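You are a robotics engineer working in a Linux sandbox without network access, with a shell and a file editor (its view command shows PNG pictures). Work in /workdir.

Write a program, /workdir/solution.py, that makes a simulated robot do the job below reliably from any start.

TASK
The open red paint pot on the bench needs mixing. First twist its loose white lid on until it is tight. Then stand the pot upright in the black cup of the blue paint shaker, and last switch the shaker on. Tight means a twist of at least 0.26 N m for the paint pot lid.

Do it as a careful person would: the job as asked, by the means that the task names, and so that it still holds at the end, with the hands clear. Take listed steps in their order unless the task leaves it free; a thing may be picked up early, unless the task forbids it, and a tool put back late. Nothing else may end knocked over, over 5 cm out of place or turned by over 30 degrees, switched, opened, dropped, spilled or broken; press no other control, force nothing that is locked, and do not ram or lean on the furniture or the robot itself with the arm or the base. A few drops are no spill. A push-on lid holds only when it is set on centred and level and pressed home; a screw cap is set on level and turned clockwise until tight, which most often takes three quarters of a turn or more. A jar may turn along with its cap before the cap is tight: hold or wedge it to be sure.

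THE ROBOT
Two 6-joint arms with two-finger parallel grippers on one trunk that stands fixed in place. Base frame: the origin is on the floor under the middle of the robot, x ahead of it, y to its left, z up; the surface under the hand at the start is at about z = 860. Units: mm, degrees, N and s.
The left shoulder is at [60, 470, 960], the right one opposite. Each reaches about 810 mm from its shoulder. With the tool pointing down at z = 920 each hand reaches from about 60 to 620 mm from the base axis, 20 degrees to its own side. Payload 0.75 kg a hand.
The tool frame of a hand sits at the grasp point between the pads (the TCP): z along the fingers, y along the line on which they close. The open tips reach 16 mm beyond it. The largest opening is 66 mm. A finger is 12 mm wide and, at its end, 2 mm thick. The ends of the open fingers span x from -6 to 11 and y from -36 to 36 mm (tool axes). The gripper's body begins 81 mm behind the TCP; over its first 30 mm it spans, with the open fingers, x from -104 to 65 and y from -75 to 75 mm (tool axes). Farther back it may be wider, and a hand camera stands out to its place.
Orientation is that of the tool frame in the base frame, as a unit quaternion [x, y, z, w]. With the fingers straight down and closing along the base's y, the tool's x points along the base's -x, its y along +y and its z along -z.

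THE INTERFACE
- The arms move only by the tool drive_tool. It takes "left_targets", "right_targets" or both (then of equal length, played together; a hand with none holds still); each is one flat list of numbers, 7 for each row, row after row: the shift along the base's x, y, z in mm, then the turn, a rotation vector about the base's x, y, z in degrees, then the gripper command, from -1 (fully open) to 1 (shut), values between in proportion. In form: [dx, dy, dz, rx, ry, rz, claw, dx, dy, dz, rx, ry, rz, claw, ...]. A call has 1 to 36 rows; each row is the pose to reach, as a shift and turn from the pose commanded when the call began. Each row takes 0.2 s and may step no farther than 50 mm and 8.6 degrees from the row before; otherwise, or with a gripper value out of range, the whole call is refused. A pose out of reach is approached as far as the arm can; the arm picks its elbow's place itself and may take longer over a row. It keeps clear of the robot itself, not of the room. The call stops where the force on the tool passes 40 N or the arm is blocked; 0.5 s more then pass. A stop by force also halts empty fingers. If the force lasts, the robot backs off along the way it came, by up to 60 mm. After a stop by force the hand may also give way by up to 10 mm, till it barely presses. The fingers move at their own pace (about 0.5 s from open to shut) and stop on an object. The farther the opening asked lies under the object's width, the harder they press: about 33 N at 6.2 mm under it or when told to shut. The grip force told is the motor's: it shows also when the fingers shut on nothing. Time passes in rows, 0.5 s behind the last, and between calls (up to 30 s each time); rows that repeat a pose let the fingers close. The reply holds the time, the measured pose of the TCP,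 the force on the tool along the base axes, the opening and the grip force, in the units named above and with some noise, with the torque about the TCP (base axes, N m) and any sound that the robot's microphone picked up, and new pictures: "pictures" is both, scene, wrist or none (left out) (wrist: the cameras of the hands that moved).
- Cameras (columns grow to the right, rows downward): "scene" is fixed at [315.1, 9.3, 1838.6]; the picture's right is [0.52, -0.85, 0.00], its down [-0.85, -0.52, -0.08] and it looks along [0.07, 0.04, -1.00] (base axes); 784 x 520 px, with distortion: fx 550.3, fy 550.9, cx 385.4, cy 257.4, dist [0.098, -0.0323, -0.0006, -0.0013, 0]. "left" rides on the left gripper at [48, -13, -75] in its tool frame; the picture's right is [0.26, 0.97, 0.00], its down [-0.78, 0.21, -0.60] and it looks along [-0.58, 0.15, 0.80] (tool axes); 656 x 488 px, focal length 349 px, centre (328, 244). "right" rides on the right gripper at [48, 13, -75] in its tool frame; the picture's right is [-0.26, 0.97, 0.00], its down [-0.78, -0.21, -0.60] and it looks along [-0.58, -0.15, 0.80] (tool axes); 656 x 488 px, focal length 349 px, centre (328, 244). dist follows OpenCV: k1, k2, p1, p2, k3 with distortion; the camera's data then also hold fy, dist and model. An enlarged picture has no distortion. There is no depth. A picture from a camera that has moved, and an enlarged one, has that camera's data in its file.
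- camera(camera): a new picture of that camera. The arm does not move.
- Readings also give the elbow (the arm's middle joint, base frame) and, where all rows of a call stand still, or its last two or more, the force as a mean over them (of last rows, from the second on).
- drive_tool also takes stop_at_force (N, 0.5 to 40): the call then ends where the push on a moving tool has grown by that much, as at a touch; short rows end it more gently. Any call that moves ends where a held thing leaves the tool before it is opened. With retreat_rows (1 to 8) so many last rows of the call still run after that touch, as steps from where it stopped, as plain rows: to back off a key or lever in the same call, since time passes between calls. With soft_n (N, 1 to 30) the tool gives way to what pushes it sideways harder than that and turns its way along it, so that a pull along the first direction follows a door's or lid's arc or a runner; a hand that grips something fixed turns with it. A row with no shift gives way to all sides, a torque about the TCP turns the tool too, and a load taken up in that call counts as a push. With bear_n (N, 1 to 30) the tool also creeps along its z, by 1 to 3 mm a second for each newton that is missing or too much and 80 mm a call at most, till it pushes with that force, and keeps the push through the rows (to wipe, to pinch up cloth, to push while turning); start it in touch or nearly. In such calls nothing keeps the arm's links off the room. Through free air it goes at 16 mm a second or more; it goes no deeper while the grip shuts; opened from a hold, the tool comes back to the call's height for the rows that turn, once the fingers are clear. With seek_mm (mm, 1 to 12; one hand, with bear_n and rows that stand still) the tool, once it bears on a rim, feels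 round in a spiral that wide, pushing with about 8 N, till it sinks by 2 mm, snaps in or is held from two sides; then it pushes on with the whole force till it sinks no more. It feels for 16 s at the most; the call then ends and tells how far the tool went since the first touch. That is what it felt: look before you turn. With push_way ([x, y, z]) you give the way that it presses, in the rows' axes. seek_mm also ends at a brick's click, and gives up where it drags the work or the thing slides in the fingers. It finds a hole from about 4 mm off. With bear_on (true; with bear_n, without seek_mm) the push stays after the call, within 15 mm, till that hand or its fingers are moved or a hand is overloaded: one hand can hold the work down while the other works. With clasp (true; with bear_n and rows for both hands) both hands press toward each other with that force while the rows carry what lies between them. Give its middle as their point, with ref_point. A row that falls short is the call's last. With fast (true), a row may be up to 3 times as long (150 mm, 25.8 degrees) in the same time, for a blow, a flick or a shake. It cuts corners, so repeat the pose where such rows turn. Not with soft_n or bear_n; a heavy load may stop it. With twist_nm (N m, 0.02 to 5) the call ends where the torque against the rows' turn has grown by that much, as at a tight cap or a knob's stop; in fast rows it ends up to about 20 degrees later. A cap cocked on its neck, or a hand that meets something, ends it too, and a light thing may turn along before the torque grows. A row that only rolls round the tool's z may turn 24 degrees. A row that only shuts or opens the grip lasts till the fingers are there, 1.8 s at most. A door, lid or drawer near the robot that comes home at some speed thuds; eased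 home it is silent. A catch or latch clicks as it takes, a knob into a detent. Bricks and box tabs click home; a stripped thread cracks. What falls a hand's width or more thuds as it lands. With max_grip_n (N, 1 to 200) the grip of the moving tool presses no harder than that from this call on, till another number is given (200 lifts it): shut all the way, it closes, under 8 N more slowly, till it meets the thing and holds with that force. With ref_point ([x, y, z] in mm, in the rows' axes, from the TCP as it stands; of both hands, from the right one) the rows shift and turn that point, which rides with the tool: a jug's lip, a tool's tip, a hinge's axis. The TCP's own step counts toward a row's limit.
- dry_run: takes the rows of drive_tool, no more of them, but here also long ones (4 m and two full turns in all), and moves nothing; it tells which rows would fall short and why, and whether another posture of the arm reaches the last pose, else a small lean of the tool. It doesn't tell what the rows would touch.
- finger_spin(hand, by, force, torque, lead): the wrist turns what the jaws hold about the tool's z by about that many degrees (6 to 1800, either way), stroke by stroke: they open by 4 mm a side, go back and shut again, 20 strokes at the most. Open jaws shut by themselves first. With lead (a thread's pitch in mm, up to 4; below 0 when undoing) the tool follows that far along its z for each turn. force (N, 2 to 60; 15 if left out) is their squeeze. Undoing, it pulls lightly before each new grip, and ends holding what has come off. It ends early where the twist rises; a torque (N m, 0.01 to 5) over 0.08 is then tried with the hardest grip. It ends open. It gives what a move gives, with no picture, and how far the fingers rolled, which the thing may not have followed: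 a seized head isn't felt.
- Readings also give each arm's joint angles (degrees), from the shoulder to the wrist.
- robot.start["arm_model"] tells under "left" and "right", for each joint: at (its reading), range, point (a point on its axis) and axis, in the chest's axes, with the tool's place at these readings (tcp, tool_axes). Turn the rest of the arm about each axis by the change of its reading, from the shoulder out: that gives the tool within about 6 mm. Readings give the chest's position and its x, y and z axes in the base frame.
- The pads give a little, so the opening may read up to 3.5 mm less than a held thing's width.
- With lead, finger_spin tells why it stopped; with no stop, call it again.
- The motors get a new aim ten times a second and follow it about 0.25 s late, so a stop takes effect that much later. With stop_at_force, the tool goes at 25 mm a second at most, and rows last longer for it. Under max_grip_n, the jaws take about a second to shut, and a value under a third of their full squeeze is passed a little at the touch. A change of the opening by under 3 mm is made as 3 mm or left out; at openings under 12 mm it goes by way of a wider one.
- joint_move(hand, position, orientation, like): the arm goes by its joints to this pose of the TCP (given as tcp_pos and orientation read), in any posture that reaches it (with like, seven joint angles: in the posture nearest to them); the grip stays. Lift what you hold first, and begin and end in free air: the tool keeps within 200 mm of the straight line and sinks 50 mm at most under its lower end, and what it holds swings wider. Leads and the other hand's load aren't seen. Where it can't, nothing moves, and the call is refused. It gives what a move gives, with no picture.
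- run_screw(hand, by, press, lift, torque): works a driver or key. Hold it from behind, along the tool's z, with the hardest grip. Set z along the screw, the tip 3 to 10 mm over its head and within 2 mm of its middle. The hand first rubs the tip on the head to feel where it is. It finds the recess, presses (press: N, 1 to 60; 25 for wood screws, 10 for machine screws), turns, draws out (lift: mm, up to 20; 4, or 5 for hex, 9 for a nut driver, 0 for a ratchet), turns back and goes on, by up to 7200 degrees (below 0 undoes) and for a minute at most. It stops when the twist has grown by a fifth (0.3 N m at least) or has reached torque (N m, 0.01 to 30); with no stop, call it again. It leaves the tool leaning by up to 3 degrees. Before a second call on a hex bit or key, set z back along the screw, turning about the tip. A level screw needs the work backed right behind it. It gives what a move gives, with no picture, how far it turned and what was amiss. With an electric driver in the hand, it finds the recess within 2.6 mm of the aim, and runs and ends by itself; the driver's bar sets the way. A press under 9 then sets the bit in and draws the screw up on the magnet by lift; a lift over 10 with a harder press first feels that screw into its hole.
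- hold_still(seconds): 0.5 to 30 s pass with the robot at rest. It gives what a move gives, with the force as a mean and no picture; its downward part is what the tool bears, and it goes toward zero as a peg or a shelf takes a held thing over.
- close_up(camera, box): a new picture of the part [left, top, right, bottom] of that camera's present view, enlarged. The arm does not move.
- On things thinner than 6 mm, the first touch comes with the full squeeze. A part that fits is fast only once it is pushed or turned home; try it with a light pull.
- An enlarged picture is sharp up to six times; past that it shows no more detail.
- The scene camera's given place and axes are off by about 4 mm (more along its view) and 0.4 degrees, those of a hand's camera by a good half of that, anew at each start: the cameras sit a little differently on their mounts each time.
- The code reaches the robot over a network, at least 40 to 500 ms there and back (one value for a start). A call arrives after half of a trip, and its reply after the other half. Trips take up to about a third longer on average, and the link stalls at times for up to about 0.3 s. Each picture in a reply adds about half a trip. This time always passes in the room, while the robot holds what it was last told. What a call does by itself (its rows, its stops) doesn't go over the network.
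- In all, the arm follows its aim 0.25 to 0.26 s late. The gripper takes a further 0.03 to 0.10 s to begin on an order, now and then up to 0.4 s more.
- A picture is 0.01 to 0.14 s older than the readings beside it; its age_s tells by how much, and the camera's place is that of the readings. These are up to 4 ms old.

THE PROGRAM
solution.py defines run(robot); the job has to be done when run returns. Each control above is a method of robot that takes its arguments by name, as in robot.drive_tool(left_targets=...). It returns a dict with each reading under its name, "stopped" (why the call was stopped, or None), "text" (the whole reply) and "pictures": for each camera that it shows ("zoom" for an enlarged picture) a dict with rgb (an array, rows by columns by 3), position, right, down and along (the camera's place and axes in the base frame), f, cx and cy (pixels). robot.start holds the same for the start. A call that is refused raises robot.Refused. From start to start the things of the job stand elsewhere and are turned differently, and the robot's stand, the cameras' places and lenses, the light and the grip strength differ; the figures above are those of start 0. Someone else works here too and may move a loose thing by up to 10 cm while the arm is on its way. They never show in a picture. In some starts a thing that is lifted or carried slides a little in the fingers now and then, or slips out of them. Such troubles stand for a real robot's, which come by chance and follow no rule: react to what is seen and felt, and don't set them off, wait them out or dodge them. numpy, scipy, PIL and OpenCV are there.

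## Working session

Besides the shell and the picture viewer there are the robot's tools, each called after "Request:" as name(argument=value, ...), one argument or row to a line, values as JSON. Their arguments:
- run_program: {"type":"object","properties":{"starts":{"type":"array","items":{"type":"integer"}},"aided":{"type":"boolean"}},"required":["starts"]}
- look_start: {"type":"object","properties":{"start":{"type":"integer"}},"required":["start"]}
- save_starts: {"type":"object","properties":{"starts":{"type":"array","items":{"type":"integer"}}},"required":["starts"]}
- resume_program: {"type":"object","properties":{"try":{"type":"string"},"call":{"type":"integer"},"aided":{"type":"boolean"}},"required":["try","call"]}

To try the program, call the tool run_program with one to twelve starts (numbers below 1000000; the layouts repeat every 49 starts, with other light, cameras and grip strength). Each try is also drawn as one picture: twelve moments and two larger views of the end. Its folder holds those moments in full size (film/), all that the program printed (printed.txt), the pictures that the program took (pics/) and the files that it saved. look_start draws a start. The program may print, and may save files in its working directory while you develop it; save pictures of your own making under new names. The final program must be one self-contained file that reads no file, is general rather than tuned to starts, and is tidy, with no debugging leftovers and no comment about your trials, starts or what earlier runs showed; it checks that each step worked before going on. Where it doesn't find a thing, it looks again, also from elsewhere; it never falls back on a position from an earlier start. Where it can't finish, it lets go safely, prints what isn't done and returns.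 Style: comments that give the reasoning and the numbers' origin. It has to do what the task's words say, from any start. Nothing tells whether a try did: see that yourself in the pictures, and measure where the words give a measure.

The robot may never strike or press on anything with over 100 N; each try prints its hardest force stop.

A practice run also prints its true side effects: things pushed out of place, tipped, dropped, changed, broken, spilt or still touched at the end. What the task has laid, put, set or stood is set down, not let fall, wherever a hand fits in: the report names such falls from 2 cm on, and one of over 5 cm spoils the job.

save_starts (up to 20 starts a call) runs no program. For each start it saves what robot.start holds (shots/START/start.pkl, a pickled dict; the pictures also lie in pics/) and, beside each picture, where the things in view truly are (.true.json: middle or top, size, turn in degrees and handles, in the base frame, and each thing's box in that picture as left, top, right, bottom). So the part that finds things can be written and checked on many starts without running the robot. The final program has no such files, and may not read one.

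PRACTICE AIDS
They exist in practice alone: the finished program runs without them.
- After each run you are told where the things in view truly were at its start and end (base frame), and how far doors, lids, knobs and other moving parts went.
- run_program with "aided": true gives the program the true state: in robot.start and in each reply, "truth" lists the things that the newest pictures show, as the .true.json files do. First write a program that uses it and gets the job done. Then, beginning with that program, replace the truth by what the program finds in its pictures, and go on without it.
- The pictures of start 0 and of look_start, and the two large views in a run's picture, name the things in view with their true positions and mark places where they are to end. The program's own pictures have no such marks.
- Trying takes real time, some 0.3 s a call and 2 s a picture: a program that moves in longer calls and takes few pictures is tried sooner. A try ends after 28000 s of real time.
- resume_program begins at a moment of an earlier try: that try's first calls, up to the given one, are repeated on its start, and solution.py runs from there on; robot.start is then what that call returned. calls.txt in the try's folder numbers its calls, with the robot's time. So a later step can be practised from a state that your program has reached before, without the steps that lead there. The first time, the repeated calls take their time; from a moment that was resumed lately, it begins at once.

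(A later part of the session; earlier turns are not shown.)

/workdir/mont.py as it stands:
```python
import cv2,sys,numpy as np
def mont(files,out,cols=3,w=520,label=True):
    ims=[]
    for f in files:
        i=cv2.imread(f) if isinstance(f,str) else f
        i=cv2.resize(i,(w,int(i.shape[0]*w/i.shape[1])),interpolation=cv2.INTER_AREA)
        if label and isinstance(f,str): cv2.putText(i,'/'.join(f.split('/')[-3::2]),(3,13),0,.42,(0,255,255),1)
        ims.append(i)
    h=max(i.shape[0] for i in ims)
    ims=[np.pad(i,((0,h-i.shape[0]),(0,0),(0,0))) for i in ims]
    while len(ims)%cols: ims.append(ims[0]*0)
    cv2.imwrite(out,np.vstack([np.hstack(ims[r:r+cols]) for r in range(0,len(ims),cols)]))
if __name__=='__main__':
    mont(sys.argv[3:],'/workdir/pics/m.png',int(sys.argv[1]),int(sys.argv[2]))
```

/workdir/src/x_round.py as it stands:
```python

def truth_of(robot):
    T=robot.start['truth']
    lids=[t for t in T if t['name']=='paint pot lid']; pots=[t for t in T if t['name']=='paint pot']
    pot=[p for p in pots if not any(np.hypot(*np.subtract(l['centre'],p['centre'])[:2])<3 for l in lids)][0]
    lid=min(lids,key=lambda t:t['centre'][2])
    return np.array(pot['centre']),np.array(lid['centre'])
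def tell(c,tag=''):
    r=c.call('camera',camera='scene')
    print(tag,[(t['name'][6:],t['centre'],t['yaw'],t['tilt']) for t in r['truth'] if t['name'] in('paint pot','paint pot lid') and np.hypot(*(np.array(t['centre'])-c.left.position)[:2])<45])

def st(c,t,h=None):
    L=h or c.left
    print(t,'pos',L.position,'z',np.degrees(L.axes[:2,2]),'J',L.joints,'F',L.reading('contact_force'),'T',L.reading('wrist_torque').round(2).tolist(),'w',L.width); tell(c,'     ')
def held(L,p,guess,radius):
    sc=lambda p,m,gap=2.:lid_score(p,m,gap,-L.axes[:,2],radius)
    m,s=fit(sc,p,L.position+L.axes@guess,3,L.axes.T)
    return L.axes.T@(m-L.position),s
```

Request:
resume_program(
  try="023_start0",
  call=119,
  aided=true,
)

```text
start 0: the program ran to its end; ended at 186 s after 40 calls; force stops 0; side effects: none; picture: runs/024_start0/film.png
truly, at the start (base frame, mm): paint pot middle [321.0, 74.0, 882.0], turned -69.0 degrees; paint shaker cup seat top [608.0, 30.0, 930.0], turned -90.0 degrees; paint shaker mode switch middle [530.0, 2.0, 887.0], turned to -0.0 degrees (shut 0.0, open 40.0); paint pot lid middle [332.0, -10.0, 903.0], turned -60.0 degrees; unpainted cat figure middle [350.0, -120.0, 892.0], turned -80.0 degrees; paint pot middle [332.0, -10.0, 882.0], turned -60.0 degrees; unpainted owl figure middle [380.0, 300.0, 894.0], turned -90.0 degrees; paint pot lid middle [397.0, 80.0, 903.0], turned -85.0 degrees; paint pot middle [397.0, 80.0, 882.0], turned -85.0 degrees; paint pot lid middle [450.0, 200.0, 866.0], turned 180.0 degrees; ultrasonic cleaner start key middle [546.0, 195.0, 902.0], slid to -0.0 (shut 0.0, open 3.0); plinth middle [370.0, 450.0, 871.0], turned -90.0 degrees; paint shaker cup middle [608.0, 30.0, 933.0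], slid to -0.0 (shut 0.0, open 4.0); paint shaker middle [600.0, 30.0, 890.0], turned -90.0 degrees; cleaner tank middle [665.0, 250.0, 955.0], turned -180.0 degrees; ultrasonic cleaner middle [650.0, 250.0, 895.0], turned -90.0 degrees
truly, at the end (base frame, mm): paint pot middle [609.0, 33.0, 952.0], turned 149.0 degrees; paint shaker cup seat top [608.0, 30.0, 930.0], turned -90.0 degrees; paint shaker mode switch middle [530.0, 2.0, 887.0], turned to -0.0 degrees (shut 0.0, open 40.0); paint pot lid middle [609.0, 33.0, 973.0], turned 126.0 degrees; paint shaker cup middle [608.0, 30.0, 933.0], slid to -0.0 (shut 0.0, open 4.0); paint shaker middle [600.0, 30.0, 890.0], turned -90.0 degrees; paint pot lid middle [332.0, -10.0, 903.0], turned -60.0 degrees; ultrasonic cleaner start key middle [546.0, 195.0, 902.0], slid to -0.0 (shut 0.0, open 3.0); paint pot lid middle [397.0, 80.0, 903.0], turned -85.0 degrees; paint pot middle [332.0, -10.0, 882.0], turned -60.0 degrees; paint pot middle [397.0, 80.0, 882.0], turned -85.0 degrees; unpainted cat figure middle [350.0, -120.0, 892.0], turned -80.0 degrees; cleaner tank middle [665.0, 250.0, 955.0], turned -180.0 degrees; ultrasonic cleaner middle [650.0, 250.0, 895.0], turned -90.0 degrees; paint shaker cord middle [768.0, -15.0, 873.0]; paint shaker plug middle [853.0, -40.0, 955.0], turned -90.0 degrees
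truly, parts that move: paint shaker mode switch turns from 0 (shut) to 40 (open) degrees: -0 at the start, -0 to -0 on the way, -0 at the end; ultrasonic cleaner start key slides from 0 (shut) to 3 (open) mm: -0 at the start, -0 to -0 on the way, -0 at the end; paint shaker cup slides from 0 (shut) to 4 (open) mm: -0 at the start, -0 to 1.1 on the way, -0 at the end; figure bench second top drawer slides from 0 (shut) to 400 (open) mm: 0 at the start, 0 to 0 on the way, 0 at the end
8.0, 141.0, 1081.0], 114.0, 1)]
shut pos [ 331.8  143.9 1078.5] z [ 38.2 -27. ] J [  57.3  -15.6    0.   118.7  -36.4   31.3 -131.4] F [-0.9  4.4  0. ] T [-0.31, -0.18, -0.37] w 30.2
      [('pot', [338.0, 141.0, 1059.0], 137.0, 2), ('pot lid', [337.0, 140.0, 1080.0], 114.0, 2)]
free pos [ 331.4  143.4 1078.7] z [ 38.1 -27.1] J [  57.4  -15.6    0.   118.6  -36.2   31.4 -131.4] F [-2.4  2.9  0. ] T [-0.16, -0.16, -0.15] w 30.2
      [('pot', [337.0, 141.0, 1060.0], 137.0, 2), ('pot lid', [337.0, 140.0, 1081.0], 114.0, 2)]
[ 336.5  138.6 1078.7] 0.8286135792732239 True [4.4 0.9 5.8]
dumped s6.pkl at call 17
[  44.    30.2    0.    72.9  -33.4   30.9 -135.2] True [ -6.7 -10.5   2.2] [ 1.2 -2.4 -2.1]
near pos [ 554.5   54.1 1001.5] z [ 42.5 -18.6] J [  44.    30.2    0.    72.9  -33.4   30.9 -135.2] F [-12.6  13.3  -0.6] T [-0.27, -0.24, -0.25] w 30.2
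      [('pot', [562.0, 52.0, 982.0], 149.0, 3), ('pot lid', [562.0, 52.0, 1003.0], 126.0, 3)]
[  42.1   41.5    0.    54.7  -26.4   34.9 -143.7] True [-6.7 -9.9  2.3] [ 1.3 -2.5 -1.7]
over pos [601.8  32.8 996. ] z [ 43.1 -18.9] J [  42.1   41.5    0.    54.7  -26.4   34.9 -143.7] F [ 9.2 -9.1  3.7] T [0.28, 0.29, 0.24] w 30.2
      [('pot', [610.0, 31.0, 976.0], 149.0, 2), ('pot lid', [610.0, 30.0, 997.0], 126.0, 2)]
dumped s7.pkl at call 29
True
in pos [601.8  33.8 971.8] z [ 42.3 -17.7] J [  42.1   43.2    0.    55.1  -26.9   34.9 -143.4] F [-16.   15.8  -0.7] T [-0.24, -0.32, -0.18] w 30.2
      [('pot', [609.0, 32.0, 952.0], 149.0, 3), ('pot lid', [610.0, 31.0, 973.0], 126.0, 3)]
let go pos [602.2  34.  971.6] z [ 42.4 -17.6] J [  42.1   43.2    0.    55.1  -27.2   34.9 -143.2] F [-6.3  6.3  3.2] T [0.1, 0.16, 0.03] w 50.2
      [('pot', [609.0, 33.0, 952.0], 149.0, 0), ('pot lid', [609.0, 33.0, 973.0], 126.0, 0)]
away pos [558.4  52.1 986. ] z [ 41.4 -17.2] J [  43.8   32.8    0.    70.   -30.5   33.3 -138.5] F [ 6.5 -6.6 -2.5] T [0.13, -0.02, 0.05] w 50.2
      []
[{'name': 'paint pot', 'centre': [609.0, 33.0, 952.0], 'size': [32.0, 32.0, 44.0], 'yaw': 149.0, 'tilt': 0, 'foot_top_z': [930.0, 974.0]}, {'name': 'paint shaker cup seat', 'top': [608.0, 30.0, 930.0], 'size': [38.0, 38.0], 'yaw': -90.0}, {'name': 'paint pot lid', 'centre': [609.0, 33.0, 973.0], 'size': [30.0, 30.0, 13.0], 'yaw': 126.0, 'tilt': 0, 'foot_top_z': [967.0, 980.0]}, {'name': 'paint shaker cup', 'centre': [608.0, 30.0, 933.0], 'moves': 'slides', 'axis': [0.0, 0.0, -1.0], 'now': -0.0, 'shut_open': [0.0, 4.0]}]
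dumped s8.pkl at call 40
```

```bash
cd /workdir; d=$(ls -d runs/* | tail -1); head -40 $d/printed.txt | cut -c1-220; python3 mont.py 4 480 $(ls $d/pics/*{left,right,zoom}.png | sort | tail -12)
```

```text
[ 337.9  141.1 1079.5] 0.7428402900695801 True
[  48.8   16.2    0.    58.3    1.7  106.7 -165.2]
[  58.   -16.5    0.   115.9  -32.8   33.9 -135.9] [-0.3  1.   0.9 -0.1 -0.1  0.1]
[ 337.   139.6 1078.6] 0.8970541954040527 True [-4.6 -9.1  2.2] [ 0.5 -2.7 -1.9]
[ 337.2  139.7 1078.8] 0.8656176924705505 True [ 4.7 -1.1  5.7]
regrip pos [ 330.6  143.1 1078.2] z [ 38.  -27.2] J [  57.5  -15.6    0.   118.7  -36.2   31.4 -131.5] F [-1.  -0.5 -1.6] T [0.02, -0.1, -0.06] w 45.9
      [('pot', [338.0, 142.0, 1059.0], 138.0, 1), ('pot lid', [338.0, 141.0, 1081.0], 114.0, 1)]
shut pos [ 331.8  143.9 1078.5] z [ 38.2 -27. ] J [  57.3  -15.6    0.   118.7  -36.4   31.3 -131.4] F [-0.9  4.4  0. ] T [-0.31, -0.18, -0.37] w 30.2
      [('pot', [338.0, 141.0, 1059.0], 137.0, 2), ('pot lid', [337.0, 140.0, 1080.0], 114.0, 2)]
free pos [ 331.4  143.4 1078.7] z [ 38.1 -27.1] J [  57.4  -15.6    0.   118.6  -36.2   31.4 -131.4] F [-2.4  2.9  0. ] T [-0.16, -0.16, -0.15] w 30.2
      [('pot', [337.0, 141.0, 1060.0], 137.0, 2), ('pot lid', [337.0, 140.0, 1081.0], 114.0, 2)]
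[ 336.5  138.6 1078.7] 0.8286135792732239 True [4.4 0.9 5.8]
dumped s6.pkl at call 17
[  44.    30.2    0.    72.9  -33.4   30.9 -135.2] True [ -6.7 -10.5   2.2] [ 1.2 -2.4 -2.1]
near pos [ 554.5   54.1 1001.5] z [ 42.5 -18.6] J [  44.    30.2    0.    72.9  -33.4   30.9 -135.2] F [-12.6  13.3  -0.6] T [-0.27, -0.24, -0.25] w 30.2
      [('pot', [562.0, 52.0, 982.0], 149.0, 3), ('pot lid', [562.0, 52.0, 1003.0], 126.0, 3)]
[  42.1   41.5    0.    54.7  -26.4   34.9 -143.7] True [-6.7 -9.9  2.3] [ 1.3 -2.5 -1.7]
over pos [601.8  32.8 996. ] z [ 43.1 -18.9] J [  42.1   41.5    0.    54.7  -26.4   34.9 -143.7] F [ 9.2 -9.1  3.7] T [0.28, 0.29, 0.24] w 30.2
      [('pot', [610.0, 31.0, 976.0], 149.0, 2), ('pot lid', [610.0, 30.0, 997.0], 126.0, 2)]
dumped s7.pkl at call 29
True
in pos [601.8  33.8 971.8] z [ 42.3 -17.7] J [  42.1   43.2    0.    55.1  -26.9   34.9 -143.4] F [-16.   15.8  -0.7] T [-0.24, -0.32, -0.18] w 30.2
      [('pot', [609.0, 32.0, 952.0], 149.0, 3), ('pot lid', [610.0, 31.0, 973.0], 126.0, 3)]
let go pos [602.2  34.  971.6] z [ 42.4 -17.6] J [  42.1   43.2    0.    55.1  -27.2   34.9 -143.2] F [-6.3  6.3  3.2] T [0.1, 0.16, 0.03] w 50.2
      [('pot', [609.0, 33.0, 952.0], 149.0, 0), ('pot lid', [609.0, 33.0, 973.0], 126.0, 0)]
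away pos [558.4  52.1 986. ] z [ 41.4 -17.2] J [  43.8   32.8    0.    70.   -30.5   33.3 -138.5] F [ 6.5 -6.6 -2.5] T [0.13, -0.02, 0.05] w 50.2
      []
[{'name': 'paint pot', 'centre': [609.0, 33.0, 952.0], 'size': [32.0, 32.0, 44.0], 'yaw': 149.0, 'tilt': 0, 'foot_top_z': [930.0, 974.0]}, {'name': 'paint shaker cup seat', 'top': [608.0, 30.0, 930.0], 'size': [38.0, 38.
dumped s8.pkl at call 40
```

View /workdir/pics/m.png

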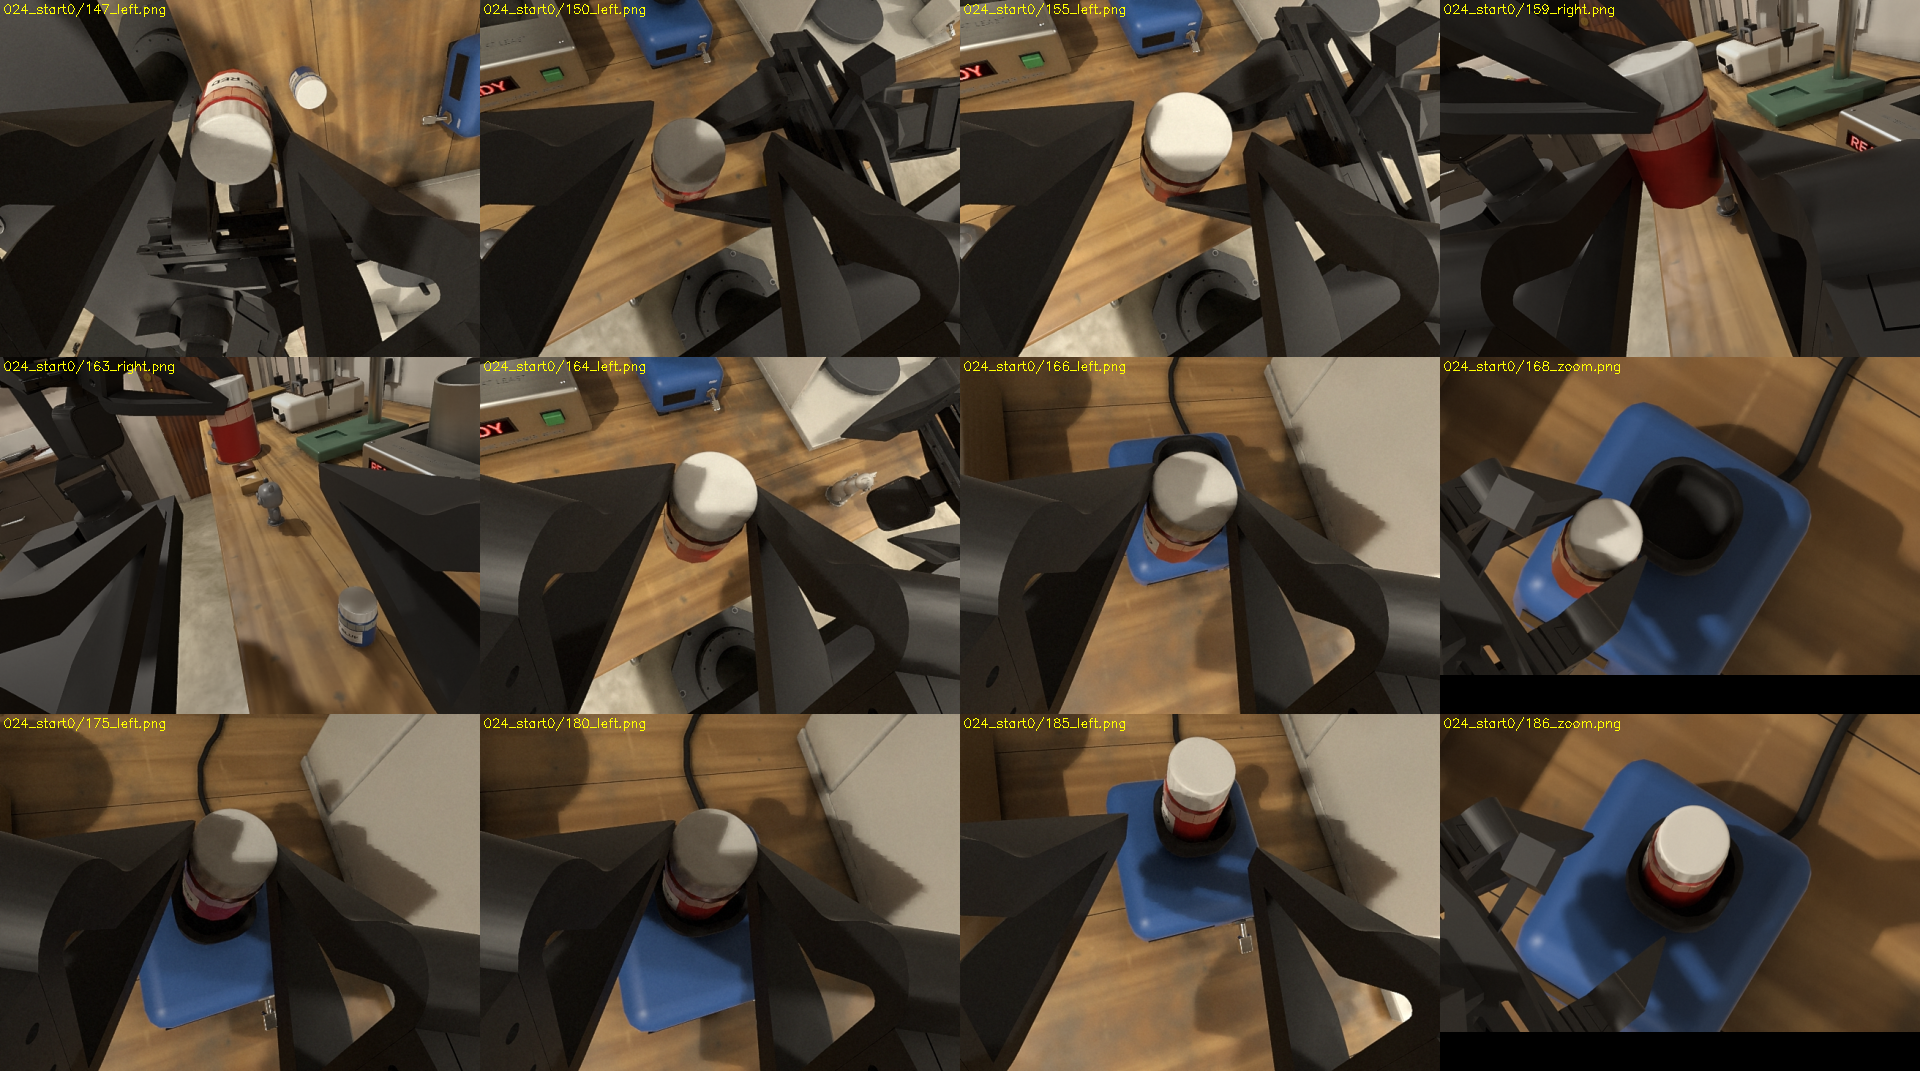

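```bash
cd /workdir && ls && cat build.sh bx.sh && cat src/a_head.py
```

```text
base.py
build.sh
bx.sh
exp.py
fing.py
kin.py
lib.py
mont.py
off.py
pics
reg.py
runs
shots
solution.py
src
start0
t_fing.py
t_fr.py
t_id.py
t_id2.py
t_reg.py
tab.py
#!/bin/bash
cd /workdir; cat "$@" > solution.py; python3 -c "import ast;ast.parse(open('solution.py').read())"
#!/bin/bash
cd /workdir; ./build.sh src/a_head.py src/b_hand.py src/c_round.py src/x_cell.py src/x_round.py ${1:-src/x_exp.py}
import cv2
import numpy as np
from scipy.ndimage import map_coordinates
from scipy.optimize import minimize
from scipy.spatial.transform import Rotation

BENCH = 860.0                    # height of the bench top (task sheet)
UP = np.array([0.0, 0.0, 1.0])
TIP = 16.0                       # the fingertips reach this far past the TCP (task sheet)
OPEN = 66.0                      # largest opening (task sheet)


class Trouble(Exception):
    """A step can't be done or didn't work."""


def turn(rotvec_deg):
    return Rotation.from_rotvec(np.radians(rotvec_deg)).as_matrix()


def turn_of(matrix):
    return np.degrees(Rotation.from_matrix(matrix).as_rotvec())


def unit(v):
    return v / np.linalg.norm(v, axis=-1, keepdims=True)


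def attitude(heading, pitch=90.0, roll=0.0):
    """Tool axes with the fingers pointing toward `heading`, `pitch` degrees under the horizontal.

    At roll 0 the hand's camera is below (or behind) the fingers, at roll 180 above them.
    """
    return turn([0, 0, heading]) @ turn([0, pitch - 90, 0]) @ np.diag([-1.0, 1, -1]) @ turn([0, 0, roll])


def blur(image, sigma):
    return cv2.GaussianBlur(image, (0, 0), sigma)


def pixels(image, uv):
    return map_coordinates(image, [uv[..., 1], uv[..., 0]], order=1, mode="nearest")


def lattice(*axes):
    return np.stack(np.meshgrid(*axes, indexing="ij"), -1)


def climb(score, start, step):
    """The local maximum of `score` near `start`."""
    simplex = start + np.vstack([np.zeros(len(start)), np.eye(len(start)) * step])
    options = dict(initial_simplex=simplex, xatol=0.02, fatol=1e-4)
    return minimize(lambda x: -score(x), start, method="Nelder-Mead", options=options).x


# --------------------------------------------------------------------------------------------
# Pictures
# --------------------------------------------------------------------------------------------

class Picture:
    """One picture with the camera's pose; `axes` has the rows right, down and along."""

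    def __init__(self, data):
        self.rgb = data["rgb"].astype(np.float32)
        self.position = np.array(data["position"], float)
        u, _, vt = np.linalg.svd(np.array([data["right"], data["down"], data["along"]], float))
        self.axes = u @ vt
        self.focal = np.array([data["f"], data.get("fy", data["f"])], float)
        self.centre = np.array([data["cx"], data["cy"]], float)
        self.dist = data.get("dist")
        self.size = np.array(self.rgb.shape[1::-1])
        # Colour is taken as log ratios, which shadow and exposure leave nearly alone.
        logs = np.log(blur(self.rgb, 0.8) + 4)
        self.warm = logs[..., 0] - logs[..., 2]
        self.red = logs[..., 0] - logs[..., 1]
        self.light = np.log(self.rgb @ np.float32([0.6, 0.4, 0]) + 4)
        # Wood is orange: red over green over blue. What is far greyer than most of it isn't wood.
        orange = (self.warm > 0.3) & (self.red > 0.1) & (self.red < 0.65 * self.warm) & (logs[..., 0] > 3.75)
        self.wood_warmth = float(np.median(self.warm[orange])) if orange.sum() > 500 else 0.9
        self.wood = orange & (self.warm > 0.55 * self.wood_warmth)
        self.inner_wood = cv2.erode(self.wood.astype(np.uint8), np.ones((5, 5)))

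    def moved(self, shift, rotation):
        other = object.__new__(Picture)
        other.__dict__.update(self.__dict__, position=self.position + shift, axes=self.axes @ rotation.T)
        return other

    def _distort(self, xy):
        k1, k2, p1, p2, k3 = self.dist
        x, y = xy[..., 0], xy[..., 1]
        r = np.minimum(x * x + y * y, 2.0)      # the lens polynomial holds only near the picture
        scale = 1 + r * (k1 + r * (k2 + r * k3))
        return np.stack([x * scale + 2 * p1 * x * y + p2 * (r + 2 * x * x),
                         y * scale + 2 * p2 * x * y + p1 * (r + 2 * y * y)], -1)

    def project(self, points):
        d = (np.asarray(points, float) - self.position) @ self.axes.T
        xy = d[..., :2] / np.maximum(d[..., 2:], 1.0)
        return self.centre + self.focal * (xy if self.dist is None else self._distort(xy))

    def on_level(self, uv, z):
        """Where the rays through pixels `uv` meet the height z."""
        seen = xy = (np.asarray(uv, float) - self.centre) / self.focal
        for _ in range(0 if self.dist is None else 8):
            xy = xy + seen - self._distort(xy)
        ray = np.concatenate([xy, np.ones_like(xy[..., :1])], -1) @ self.axes
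        return self.position + ray * (z - self.position[2]) / ray[..., 2:]

    def shows(self, points, margin=0):
        uv = self.project(points)
        return ((uv >= margin) & (uv <= self.size - 1 - margin)).all(-1)

    def drape(self, image, points, smooth=True):
        """The values of `image` at a grid of points in the room; 0 outside the picture."""
        uv = np.clip(self.project(points), -9, 2000).astype(np.float32)
        return cv2.remap(image, uv[..., 0], uv[..., 1], cv2.INTER_LINEAR if smooth else cv2.INTER_NEAREST)

    def edge_steps(self, image, points, ahead, gap):
        """How much `image` rises across an outline, from `gap` pixels on its right to its left."""
        uv = self.project(points)
        along = unit(self.project(ahead) - uv + 1e-9)
        side = np.stack([along[..., 1], -along[..., 0]], -1) * gap
        return pixels(image, uv + side) - pixels(image, uv - side)


# --------------------------------------------------------------------------------------------
# The wood grain as a ruler
# --------------------------------------------------------------------------------------------

class BenchMap:
    """A plan of the bench's grain, made by the fixed camera.

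    The hands truly lie up to 6 degrees and several mm from their readings. Laying a hand's
    picture over this plan gives that camera's true pose, in the frame of the fixed camera.
    """

    # mm per cell: the two blurs (mm) whose difference keeps the grain and drops the shading
    LEVELS = {3: (3, 12), 2: (2, 7), 1: (1, 4)}
    # What is known of a hand camera's pose beforehand: 6 mm and 3.5 degrees (task sheet).
    PRIOR = np.diag(1 / np.array([6.0] * 3 + [0.06] * 3) ** 2)

    def __init__(self, pictures, x_range, y_range):
        points = lattice(np.arange(*x_range), np.arange(*y_range), [BENCH])[:, :, 0]
        total = np.zeros(points.shape[:2], np.float32)
        weights = total.copy()
        for picture in pictures:
            light, seen, footprint = self._sample(picture, points, 1)
            inside = cv2.distanceTransform(seen.astype(np.uint8), cv2.DIST_L2, 3)
            weight = np.minimum(inside, 20) / footprint.astype(np.float32) ** 4     # sharpest wins
            total += light * weight
            weights += weight
        known = cv2.erode((weights > 0).astype(np.uint8), np.ones((3, 3))) > 0
        self.levels = {}
        for cell, (fine, wide) in self.LEVELS.items():
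            grain = self._grain(total / (weights + 1e-9), weights > 0, fine, wide)
            self.levels[cell] = points[::cell, ::cell], grain[::cell, ::cell], known[::cell, ::cell]

    @staticmethod
    def _sample(picture, points, cell):
        d = points - picture.position
        reach = np.linalg.norm(d, axis=-1)
        facing = np.clip(d @ picture.axes[2] / reach, 0.05, 1)
        footprint = reach ** 2 / np.abs(d[..., 2]) / picture.focal[0] * facing ** 1.5   # mm per pixel
        seen = picture.drape(picture.inner_wood, points, smooth=False) > 0
        shrink = cell / np.median(footprint[seen]) if seen.any() else 1
        light = blur(picture.light, 0.45 * shrink) if shrink > 1.3 else picture.light
        return picture.drape(light, points), seen, footprint

    @staticmethod
    def _grain(light, seen, fine, wide):
        mask = seen.astype(np.float32)

        def mean(image, sigma):
            return blur(image * mask, sigma) / (blur(mask, sigma) + 1e-4)
        band = mean(light, fine) - mean(light, wide)
        return mask * band / np.sqrt(mean(band * band, 1.2 * wide) + 0.008 ** 2)

    def _view(self, picture, cell, window=np.s_[:, :]):
        light, seen, footprint = self._sample(picture, self.levels[cell][0][window], cell)
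        seen &= footprint < max(1.1 * cell, 1.6)
        fine, wide = self.LEVELS[cell]
        return self._grain(light, seen, fine / cell, wide / cell), seen

    def _guesses(self, picture, cells=15):
        """Rough poses, best first, from sliding the view over the plan at several yaws."""
        points, grain, known = self.levels[3]
        found = []
        for yaw in (-6, -3, 0, 3, 6):
            turned = picture.moved(0, turn([0, 0, yaw]))
            view, seen = self._view(turned, 3)
            if seen.sum() < 200:
                continue
            match, overlap = (cv2.matchTemplate(np.pad(np.float32(a), cells), np.float32(b), cv2.TM_CCORR)
                              for a, b in ((grain * known, view), (known, seen)))
            match /= np.sqrt(np.maximum(overlap, 0) + 100)
            slide = 3.0 * (np.array(np.unravel_index(match.argmax(), match.shape)) - cells)
            ray = points[seen].mean(0) - picture.position
            tilt = np.cross(unit(ray), unit(ray + np.append(slide, 0)))
            found.append((match.max(), turned.moved(0, turn(np.degrees(tilt)))))
        return [guess for _, guess in sorted(found, key=lambda f: -f[0])]

    def _refine(self, picture, prior, cell):
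        """Gauss-Newton on the camera's six freedoms: picture, agreement and its spread in mm."""
        rows, columns = np.nonzero(self._view(picture, 3)[1] & self.levels[3][2])
        if len(rows) < 150:
            return picture, 0.0, np.inf
        window = tuple(slice(max(0, 3 * k.min() - 15) // cell, (3 * k.max() + 15) // cell) for k in (rows, columns))
        points, grain, known = (layer[window] for layer in self.levels[cell])
        for _ in range(8):
            view, seen = self._view(picture, cell, window)
            use = known & (cv2.erode(seen.astype(np.uint8), np.ones((3, 3))) > 0)
            if use.sum() < 100:
                return picture, 0.0, np.inf
            # Patches that don't correlate (shadows of the arms, things that stand up) count little.
            both, plan, own = (blur(a * use, 5 / cell + 1)[use] for a in (grain * view, grain ** 2, view ** 2))
            agreement = both / np.sqrt(plan * own + 1e-6)
            miss = (view - grain)[use]
            weight = np.clip(agreement + 0.1, 0.05, 1) ** 3 / (1 + miss ** 2) * cell ** 2 / 30
            gx, gy = (g[use] for g in np.gradient((grain + view) / 2, cell))
            ray = points[use] - picture.position
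            push = np.stack([gx, gy, -(gx * ray[:, 0] + gy * ray[:, 1]) / ray[:, 2]], 1)
            jacobian = np.hstack([push, np.cross(ray, push)])
            normal = (jacobian.T * weight) @ jacobian + self.PRIOR
            off = np.append(picture.position - prior.position, np.radians(turn_of(picture.axes.T @ prior.axes)))
            step = 1.3 * np.linalg.solve(normal, jacobian.T @ (weight * miss) - self.PRIOR @ off)
            picture = picture.moved(step[:3], turn(np.degrees(step[3:])))
            if np.abs(step[:3]).max() < 0.08 * cell and np.abs(step[3:]).max() < 5e-4 * cell:
                break
        return picture, float(agreement.mean()), float(np.sqrt(np.diag(np.linalg.inv(normal))[:3].max()))

    def locate(self, picture, rough):
        """The picture with its true pose, or None if it shows too little grain that fits."""
        starts = self._guesses(picture)[:3] if rough else [picture]
        if not starts:
            return None
        best = max((self._refine(start, picture, 3) for start in starts), key=lambda r: r[1])
        for cell in (2, 1):
            best = self._refine(best[0], picture, cell)
        self.info = best[1:]
        # A right fit agrees by 0.5 or more and a chance fit by about 0.25.
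        return best[0] if best[1] > 0.42 and best[2] < 2.5 else None
```

```bash
cd /workdir && cat src/b_hand.py src/c_round.py
```

```text
# --------------------------------------------------------------------------------------------
# The hands
# --------------------------------------------------------------------------------------------

class Arm:
    """Kinematics from robot.start["arm_model"]; the third of its seven joints is fixed."""

    def __init__(self, model, chest, chest_axes):
        frame = np.array(chest_axes, float).T
        self.zero = np.array(model["at"], float)
        self.limits = np.array(model["range"], float)
        self.points = chest + np.array(model["point"]) @ frame.T
        self.axes = np.array(model["axis"]) @ frame.T
        self.tcp = chest + frame @ model["tcp"]
        self.tool = frame @ Rotation.from_matrix(np.array(model["tool_axes"]).T).as_matrix()
        self.shoulder = self.points[1]

    def forward(self, joints):
        """TCP, tool axes, and the tool's motion (mm and degrees) per degree of each joint."""
        rotation, shift, points, axes = np.eye(3), np.zeros(3), [], []
        for point, axis, angle in zip(self.points, self.axes, joints - self.zero):
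            points.append(rotation @ point + shift)
            axes.append(rotation @ axis)
            rotation = rotation @ turn(axis * angle)
            shift = points[-1] - rotation @ point
        tcp = rotation @ self.tcp + shift
        jacobian = np.hstack([np.radians(np.cross(axes, tcp - points)), axes]).T
        return tcp, rotation @ self.tool, jacobian

    def inverse(self, position, axes, joints):
        """The joints, near the given ones, that come closest to a pose, and the miss in mm."""
        scale = np.array([1, 1, 1, 3.5, 3.5, 3.5])      # mm per degree at 200 mm, the hand's length
        for _ in range(60):
            tcp, tool, jacobian = self.forward(joints)
            miss = scale * np.append(position - tcp, turn_of(axes @ tool.T))
            if np.linalg.norm(miss) < 0.05:
                break
            jacobian = jacobian * scale[:, None]
            step = np.linalg.solve(jacobian.T @ jacobian + 0.02 * np.eye(7), jacobian.T @ miss)
            joints = np.clip(joints + step / max(1, np.abs(step).max() / 12), *self.limits.T)
        return joints, np.linalg.norm(miss)

    def heading(self, position):
        d = position[:2] - self.shoulder[:2]
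        return np.degrees(np.arctan2(d[1], d[0]))


def finger_outline(width):
    """Points on the outline of both fingertips in the tool frame, each with one a bit farther on.

    A tip's end spans x from -1 to 9.5 mm; the two edges that run back from it were triangulated.
    """
    points, ahead = [], []
    for side in (-1, 1):
        near, far = np.array([[9.5, side * width / 2, TIP], [-1.0, side * width / 2, TIP]])
        corners = [near + [2.1, side * 9.6, -15], near, far, far + [-5.3, side * 1.3, -15]][::-side]
        for a, b in zip(corners, corners[1:]):
            share = np.linspace(0.15, 0.85, 8)[:, None]
            points.append(a + (b - a) * share)
            ahead.append(a + (b - a) * (share + 0.05))
    return np.vstack(points), np.vstack(ahead)


class Hand:
    """One arm, commanded by the true pose of its tool as far as that is known."""

    # Degrees by which each joint trails its command through friction; set a little low, so that
    # making up for it never overshoots.
    SLACK = np.array([0.10, 0.70, 0.0, 0.33, 0.08, 0.10, 0.15])

    def __init__(self, cell, side):
        start = cell.robot.start
        self.cell, self.side = cell, side
        self.arm = Arm(start["arm_model"][side], np.array(start["chest position"]), start["chest axes"])
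        self.opening = OPEN                  # the opening that is asked for
        self.shift = np.zeros(3)             # true minus read position
        self.tilt = np.eye(3)                # turn from the read to the true axes
        self.located = False
        # The commanded axes. A hand that reads within its sag of upright was told to be upright.
        self.aim = self.read_pose[1]
        if np.linalg.norm(turn_of(self.aim @ attitude(0).T)) < 2:
            self.aim = attitude(0)
        self.mount = None                    # the camera's true place in the tool frame

    def reading(self, name):
        return np.array(self.cell.last[f"{self.side}_{name}"], float)

    @property
    def read_pose(self):
        return self.reading("tcp_pos"), Rotation.from_quat(self.reading("orientation")).as_matrix()

    @property
    def position(self):
        return self.read_pose[0] + self.shift

    @property
    def axes(self):
        return self.tilt @ self.read_pose[1]

    @property
    def joints(self):
        return self.reading("joint angles")

    @property
    def width(self):
        return float(self.reading("width"))

    def solve(self, position, axes, joints=None):
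        return self.arm.inverse(position - self.shift, self.tilt.T @ axes, self.joints if joints is None else joints)

    # ---- seeing

    def find_mount(self, picture):
        """Finds where the camera sits on its mount, from the dark fingertips in its picture."""
        tcp, axes = self.read_pose
        points, ahead = (p @ axes.T + tcp for p in finger_outline(self.width))

        def score(offset, image, gap):
            offset = (offset @ axes.T)[..., None, :]
            return np.tanh(1.5 * picture.edge_steps(image, points - offset, ahead - offset, gap)).mean(-1)
        logs = np.log(picture.rgb[..., 0] + 10)
        fine = np.arange(-9, 9.1, 0.75)      # the mount is off by some 2 mm, more along its view
        offsets = lattice(fine, fine, fine[::2]).reshape(-1, 3)
        offset = offsets[score(offsets, blur(logs, 1.5), 2.5).argmax()]
        sharp = blur(picture.rgb[..., 0], 0.9) / 100
        offset = climb(lambda x: score(x, sharp, 0.8), offset, 0.7)
        self.mount = axes.T @ (picture.position - tcp) + offset
        return score(offset, logs, 2.5)

    def look(self):
        """A picture with the camera's true pose. Where it shows the bench, the hand learns from it."""
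        picture = Picture(self.cell.call("camera", camera=self.side)["pictures"][self.side])
        picture = picture.moved(self.position + self.axes @ self.mount - picture.position, self.tilt)
        fitted = self.cell.map.locate(picture, rough=False) if self.located else None
        fitted = fitted or self.cell.map.locate(picture, rough=True)
        self.fresh = fitted is not None
        if fitted is None:
            return picture
        self.located = True
        self.tilt = fitted.axes.T @ picture.axes @ self.tilt
        self.shift = fitted.position - self.axes @ self.mount - self.read_pose[0]
        return fitted

    # ---- moving

    def drive(self, steps, **options):
        """Plays rows of shifts and turns with the present opening; returns why they stopped."""
        claw = 1 - 2 * self.opening / OPEN
        rows = [float(value) for step in steps for value in (*step, claw)]
        stopped = self.cell.call("drive_tool", pictures="none", **{f"{self.side}_targets": rows}, **options)["stopped"]
        self.aim = self.read_pose[1] if stopped else turn(steps[-1][3:]) @ self.aim
        return stopped

    def _slack(self, joints, change):
        return self.arm.forward(joints)[2] @ (self.SLACK * np.sign(change) * (np.abs(change) > 0.04))

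    def move(self, position, axes=None, speed=35.0, **options):
        """One straight move, `speed` mm a row.

        The rows lead each joint by its slack and give that back at the end, so that the joints
        are left unstrained and don't creep on.
        """
        axes = self.axes if axes is None else axes
        way = self.miss(position, axes)
        count = int(np.clip(np.ceil(max(np.linalg.norm(way[:3]) / speed, np.linalg.norm(way[3:]) / 7)), 1, 33))
        # The slack that counts is that of each joint's last way of turning.
        joints = self.arm.inverse(*self.read_pose, self.joints)[0]
        for share in np.linspace(0, 1 - 1 / count, 1 + count // 3 + (count > 1))[1:]:
            joints = self.solve(self.position + share * way[:3], turn(share * way[3:]) @ self.axes, joints)[0]
        end = self.solve(position, axes, joints)[0]
        slack = self._slack(end, end - joints)
        # The tool sags from its command about the base's axes, whichever way it is turned.
        swing = self.aim @ self.axes.T @ way[3:]
        shares = np.append(np.arange(1, count + 1) / count, [1, 1, 1])
        leads = np.append(np.minimum(1, 3 * shares[:-1]), 0)
        return self.drive([np.append(share * way[:3] + lead * slack[:3],
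                                     turn_of(turn(lead * slack[3:]) @ turn(share * swing)))
                           for share, lead in zip(shares, leads)], **options)

    def centre(self, position, across):
        """Corrects the last millimetre sideways with the wrist, which sticks and slips least."""
        for _ in range(12):
            miss = (position - self.position)[:2]
            if np.linalg.norm(miss) < across:
                return True
            jacobian = self.arm.forward(self.joints)[2]
            change = np.zeros(7)
            change[4:6] = np.linalg.solve(jacobian[:2, 4:6], miss)
            step, slack = jacobian @ change, self._slack(self.joints, change)
            self.drive([(step + slack) * share for share in (0.4, 0.7, 1, 1)] + [step])
        return False

    def lower(self, z, within):
        """Sinks to the height z by the shoulder alone; tells whether it got there.

        The shoulder is about as high as the work, so the tool goes straight down and no other
        joint can slip sideways. Each degree past the slack presses with about 5 N.
        """
        swing = self.arm.forward(self.joints)[2][:, 1]
        angle = (z - self.position[2]) / swing[2] + self.SLACK[1]
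        for rows in (6, 2, 2, 2, 2):
            self.drive([swing * angle * share for share in np.append(np.arange(1, rows + 1) / rows, 1)])
            if self.position[2] < z + within:
                return True
            angle = 0.25
        return False

    def roll(self, angle, step=20.0, rest=1, **options):
        """Turns the last joint alone, clockwise as seen from the wrist; at most half a turn."""
        count = int(np.ceil(abs(angle) / step))
        shares = np.append(np.arange(1, count + 1) / count, np.ones(rest))
        return self.drive([np.append(np.zeros(3), share * angle * self.aim[:, 2]) for share in shares], **options)

    def miss(self, position, axes):
        return np.append(position - self.position, turn_of(axes @ self.axes.T))

    def settle(self, position, axes=None, across=0.8, height=1.2, tries=6, **options):
        """Moves, and corrects till the readings are within `across` and `height` mm of the aim."""
        axes = self.axes if axes is None else axes
        for _ in range(tries):
            miss = self.miss(position, axes)
            if np.hypot(*miss[:2]) < across and abs(miss[2]) < height and np.linalg.norm(miss[3:]) < 1:
                return True
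            self.move(position, axes, **options)
        return False

    def grip(self, opening, **options):
        self.opening = opening
        return self.drive([np.zeros(6)] * 2, **options)


# --------------------------------------------------------------------------------------------
# Round things
# --------------------------------------------------------------------------------------------

# Sizes in mm, measured in the pictures against the bench.
LID_RADIUS, LID_HEIGHT = 15.0, 13.0
POT_RADIUS, POT_HEIGHT, BODY_HEIGHT = 16.0, 44.0, 32.0
MOUTH_RADIUS = 10.2                 # where the red paint meets the white neck
LID_RESTS, LID_SEATED = 46.0, 42.7  # the lid's middle over the pot's foot: just set on, and tight


def spokes(axis, count=48, lead=0.0):
    """Unit vectors round an axis, anticlockwise as seen from its tip."""
    first = unit(np.cross(axis, [0.3, 1.0, 0.1]))
    angles = np.linspace(0, 2 * np.pi, count, endpoint=False)[:, None] + lead
    return first * np.cos(angles) + np.cross(axis, first) * np.sin(angles)


def drum_steps(picture, image, middles, radius, height, gap, axis=UP):
    """How much higher `image` is inside than outside, all round the outlines of short cylinders."""
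    middles = np.asarray(middles)[..., None, :]
    out = spokes(axis)
    # On the side that faces the camera the outline is the lower rim, elsewhere the upper.
    facing = ((picture.position - middles - radius * out) * out).sum(-1, keepdims=True) > 0
    centres = middles + np.where(facing, -0.5, 0.5) * height * axis
    return picture.edge_steps(image, centres + radius * out, centres + radius * spokes(axis, lead=0.05), gap)


def lid_score(picture, middles, gap=2.0, axis=UP, radius=LID_RADIUS):
    grey = -np.clip(picture.warm / picture.wood_warmth, 0, 1.1)
    return np.tanh(1.5 * gap * drum_steps(picture, grey, middles, radius, LID_HEIGHT, gap, axis)).mean(-1)


def mouth_score(picture, middles, gap=2.0):
    return np.tanh(gap * drum_steps(picture, np.clip(picture.red, 0, 1.2), middles, MOUTH_RADIUS, 0, gap)).mean(-1)


def fit(score, picture, guess, reach, directions=np.eye(3)[:2]):
    """The best place within `reach` mm of the guess along the given directions, and its score."""
    steps = np.arange(-reach, reach + 0.1, 0.8)
    offsets = lattice(*[steps] * len(directions)).reshape(-1, len(directions))
    best = offsets[score(picture, guess + offsets @ directions).argmax()]
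    best = guess + climb(lambda x: score(picture, guess + x @ directions, 1.0), best, 0.5) @ directions
    return best, float(score(picture, best))
```

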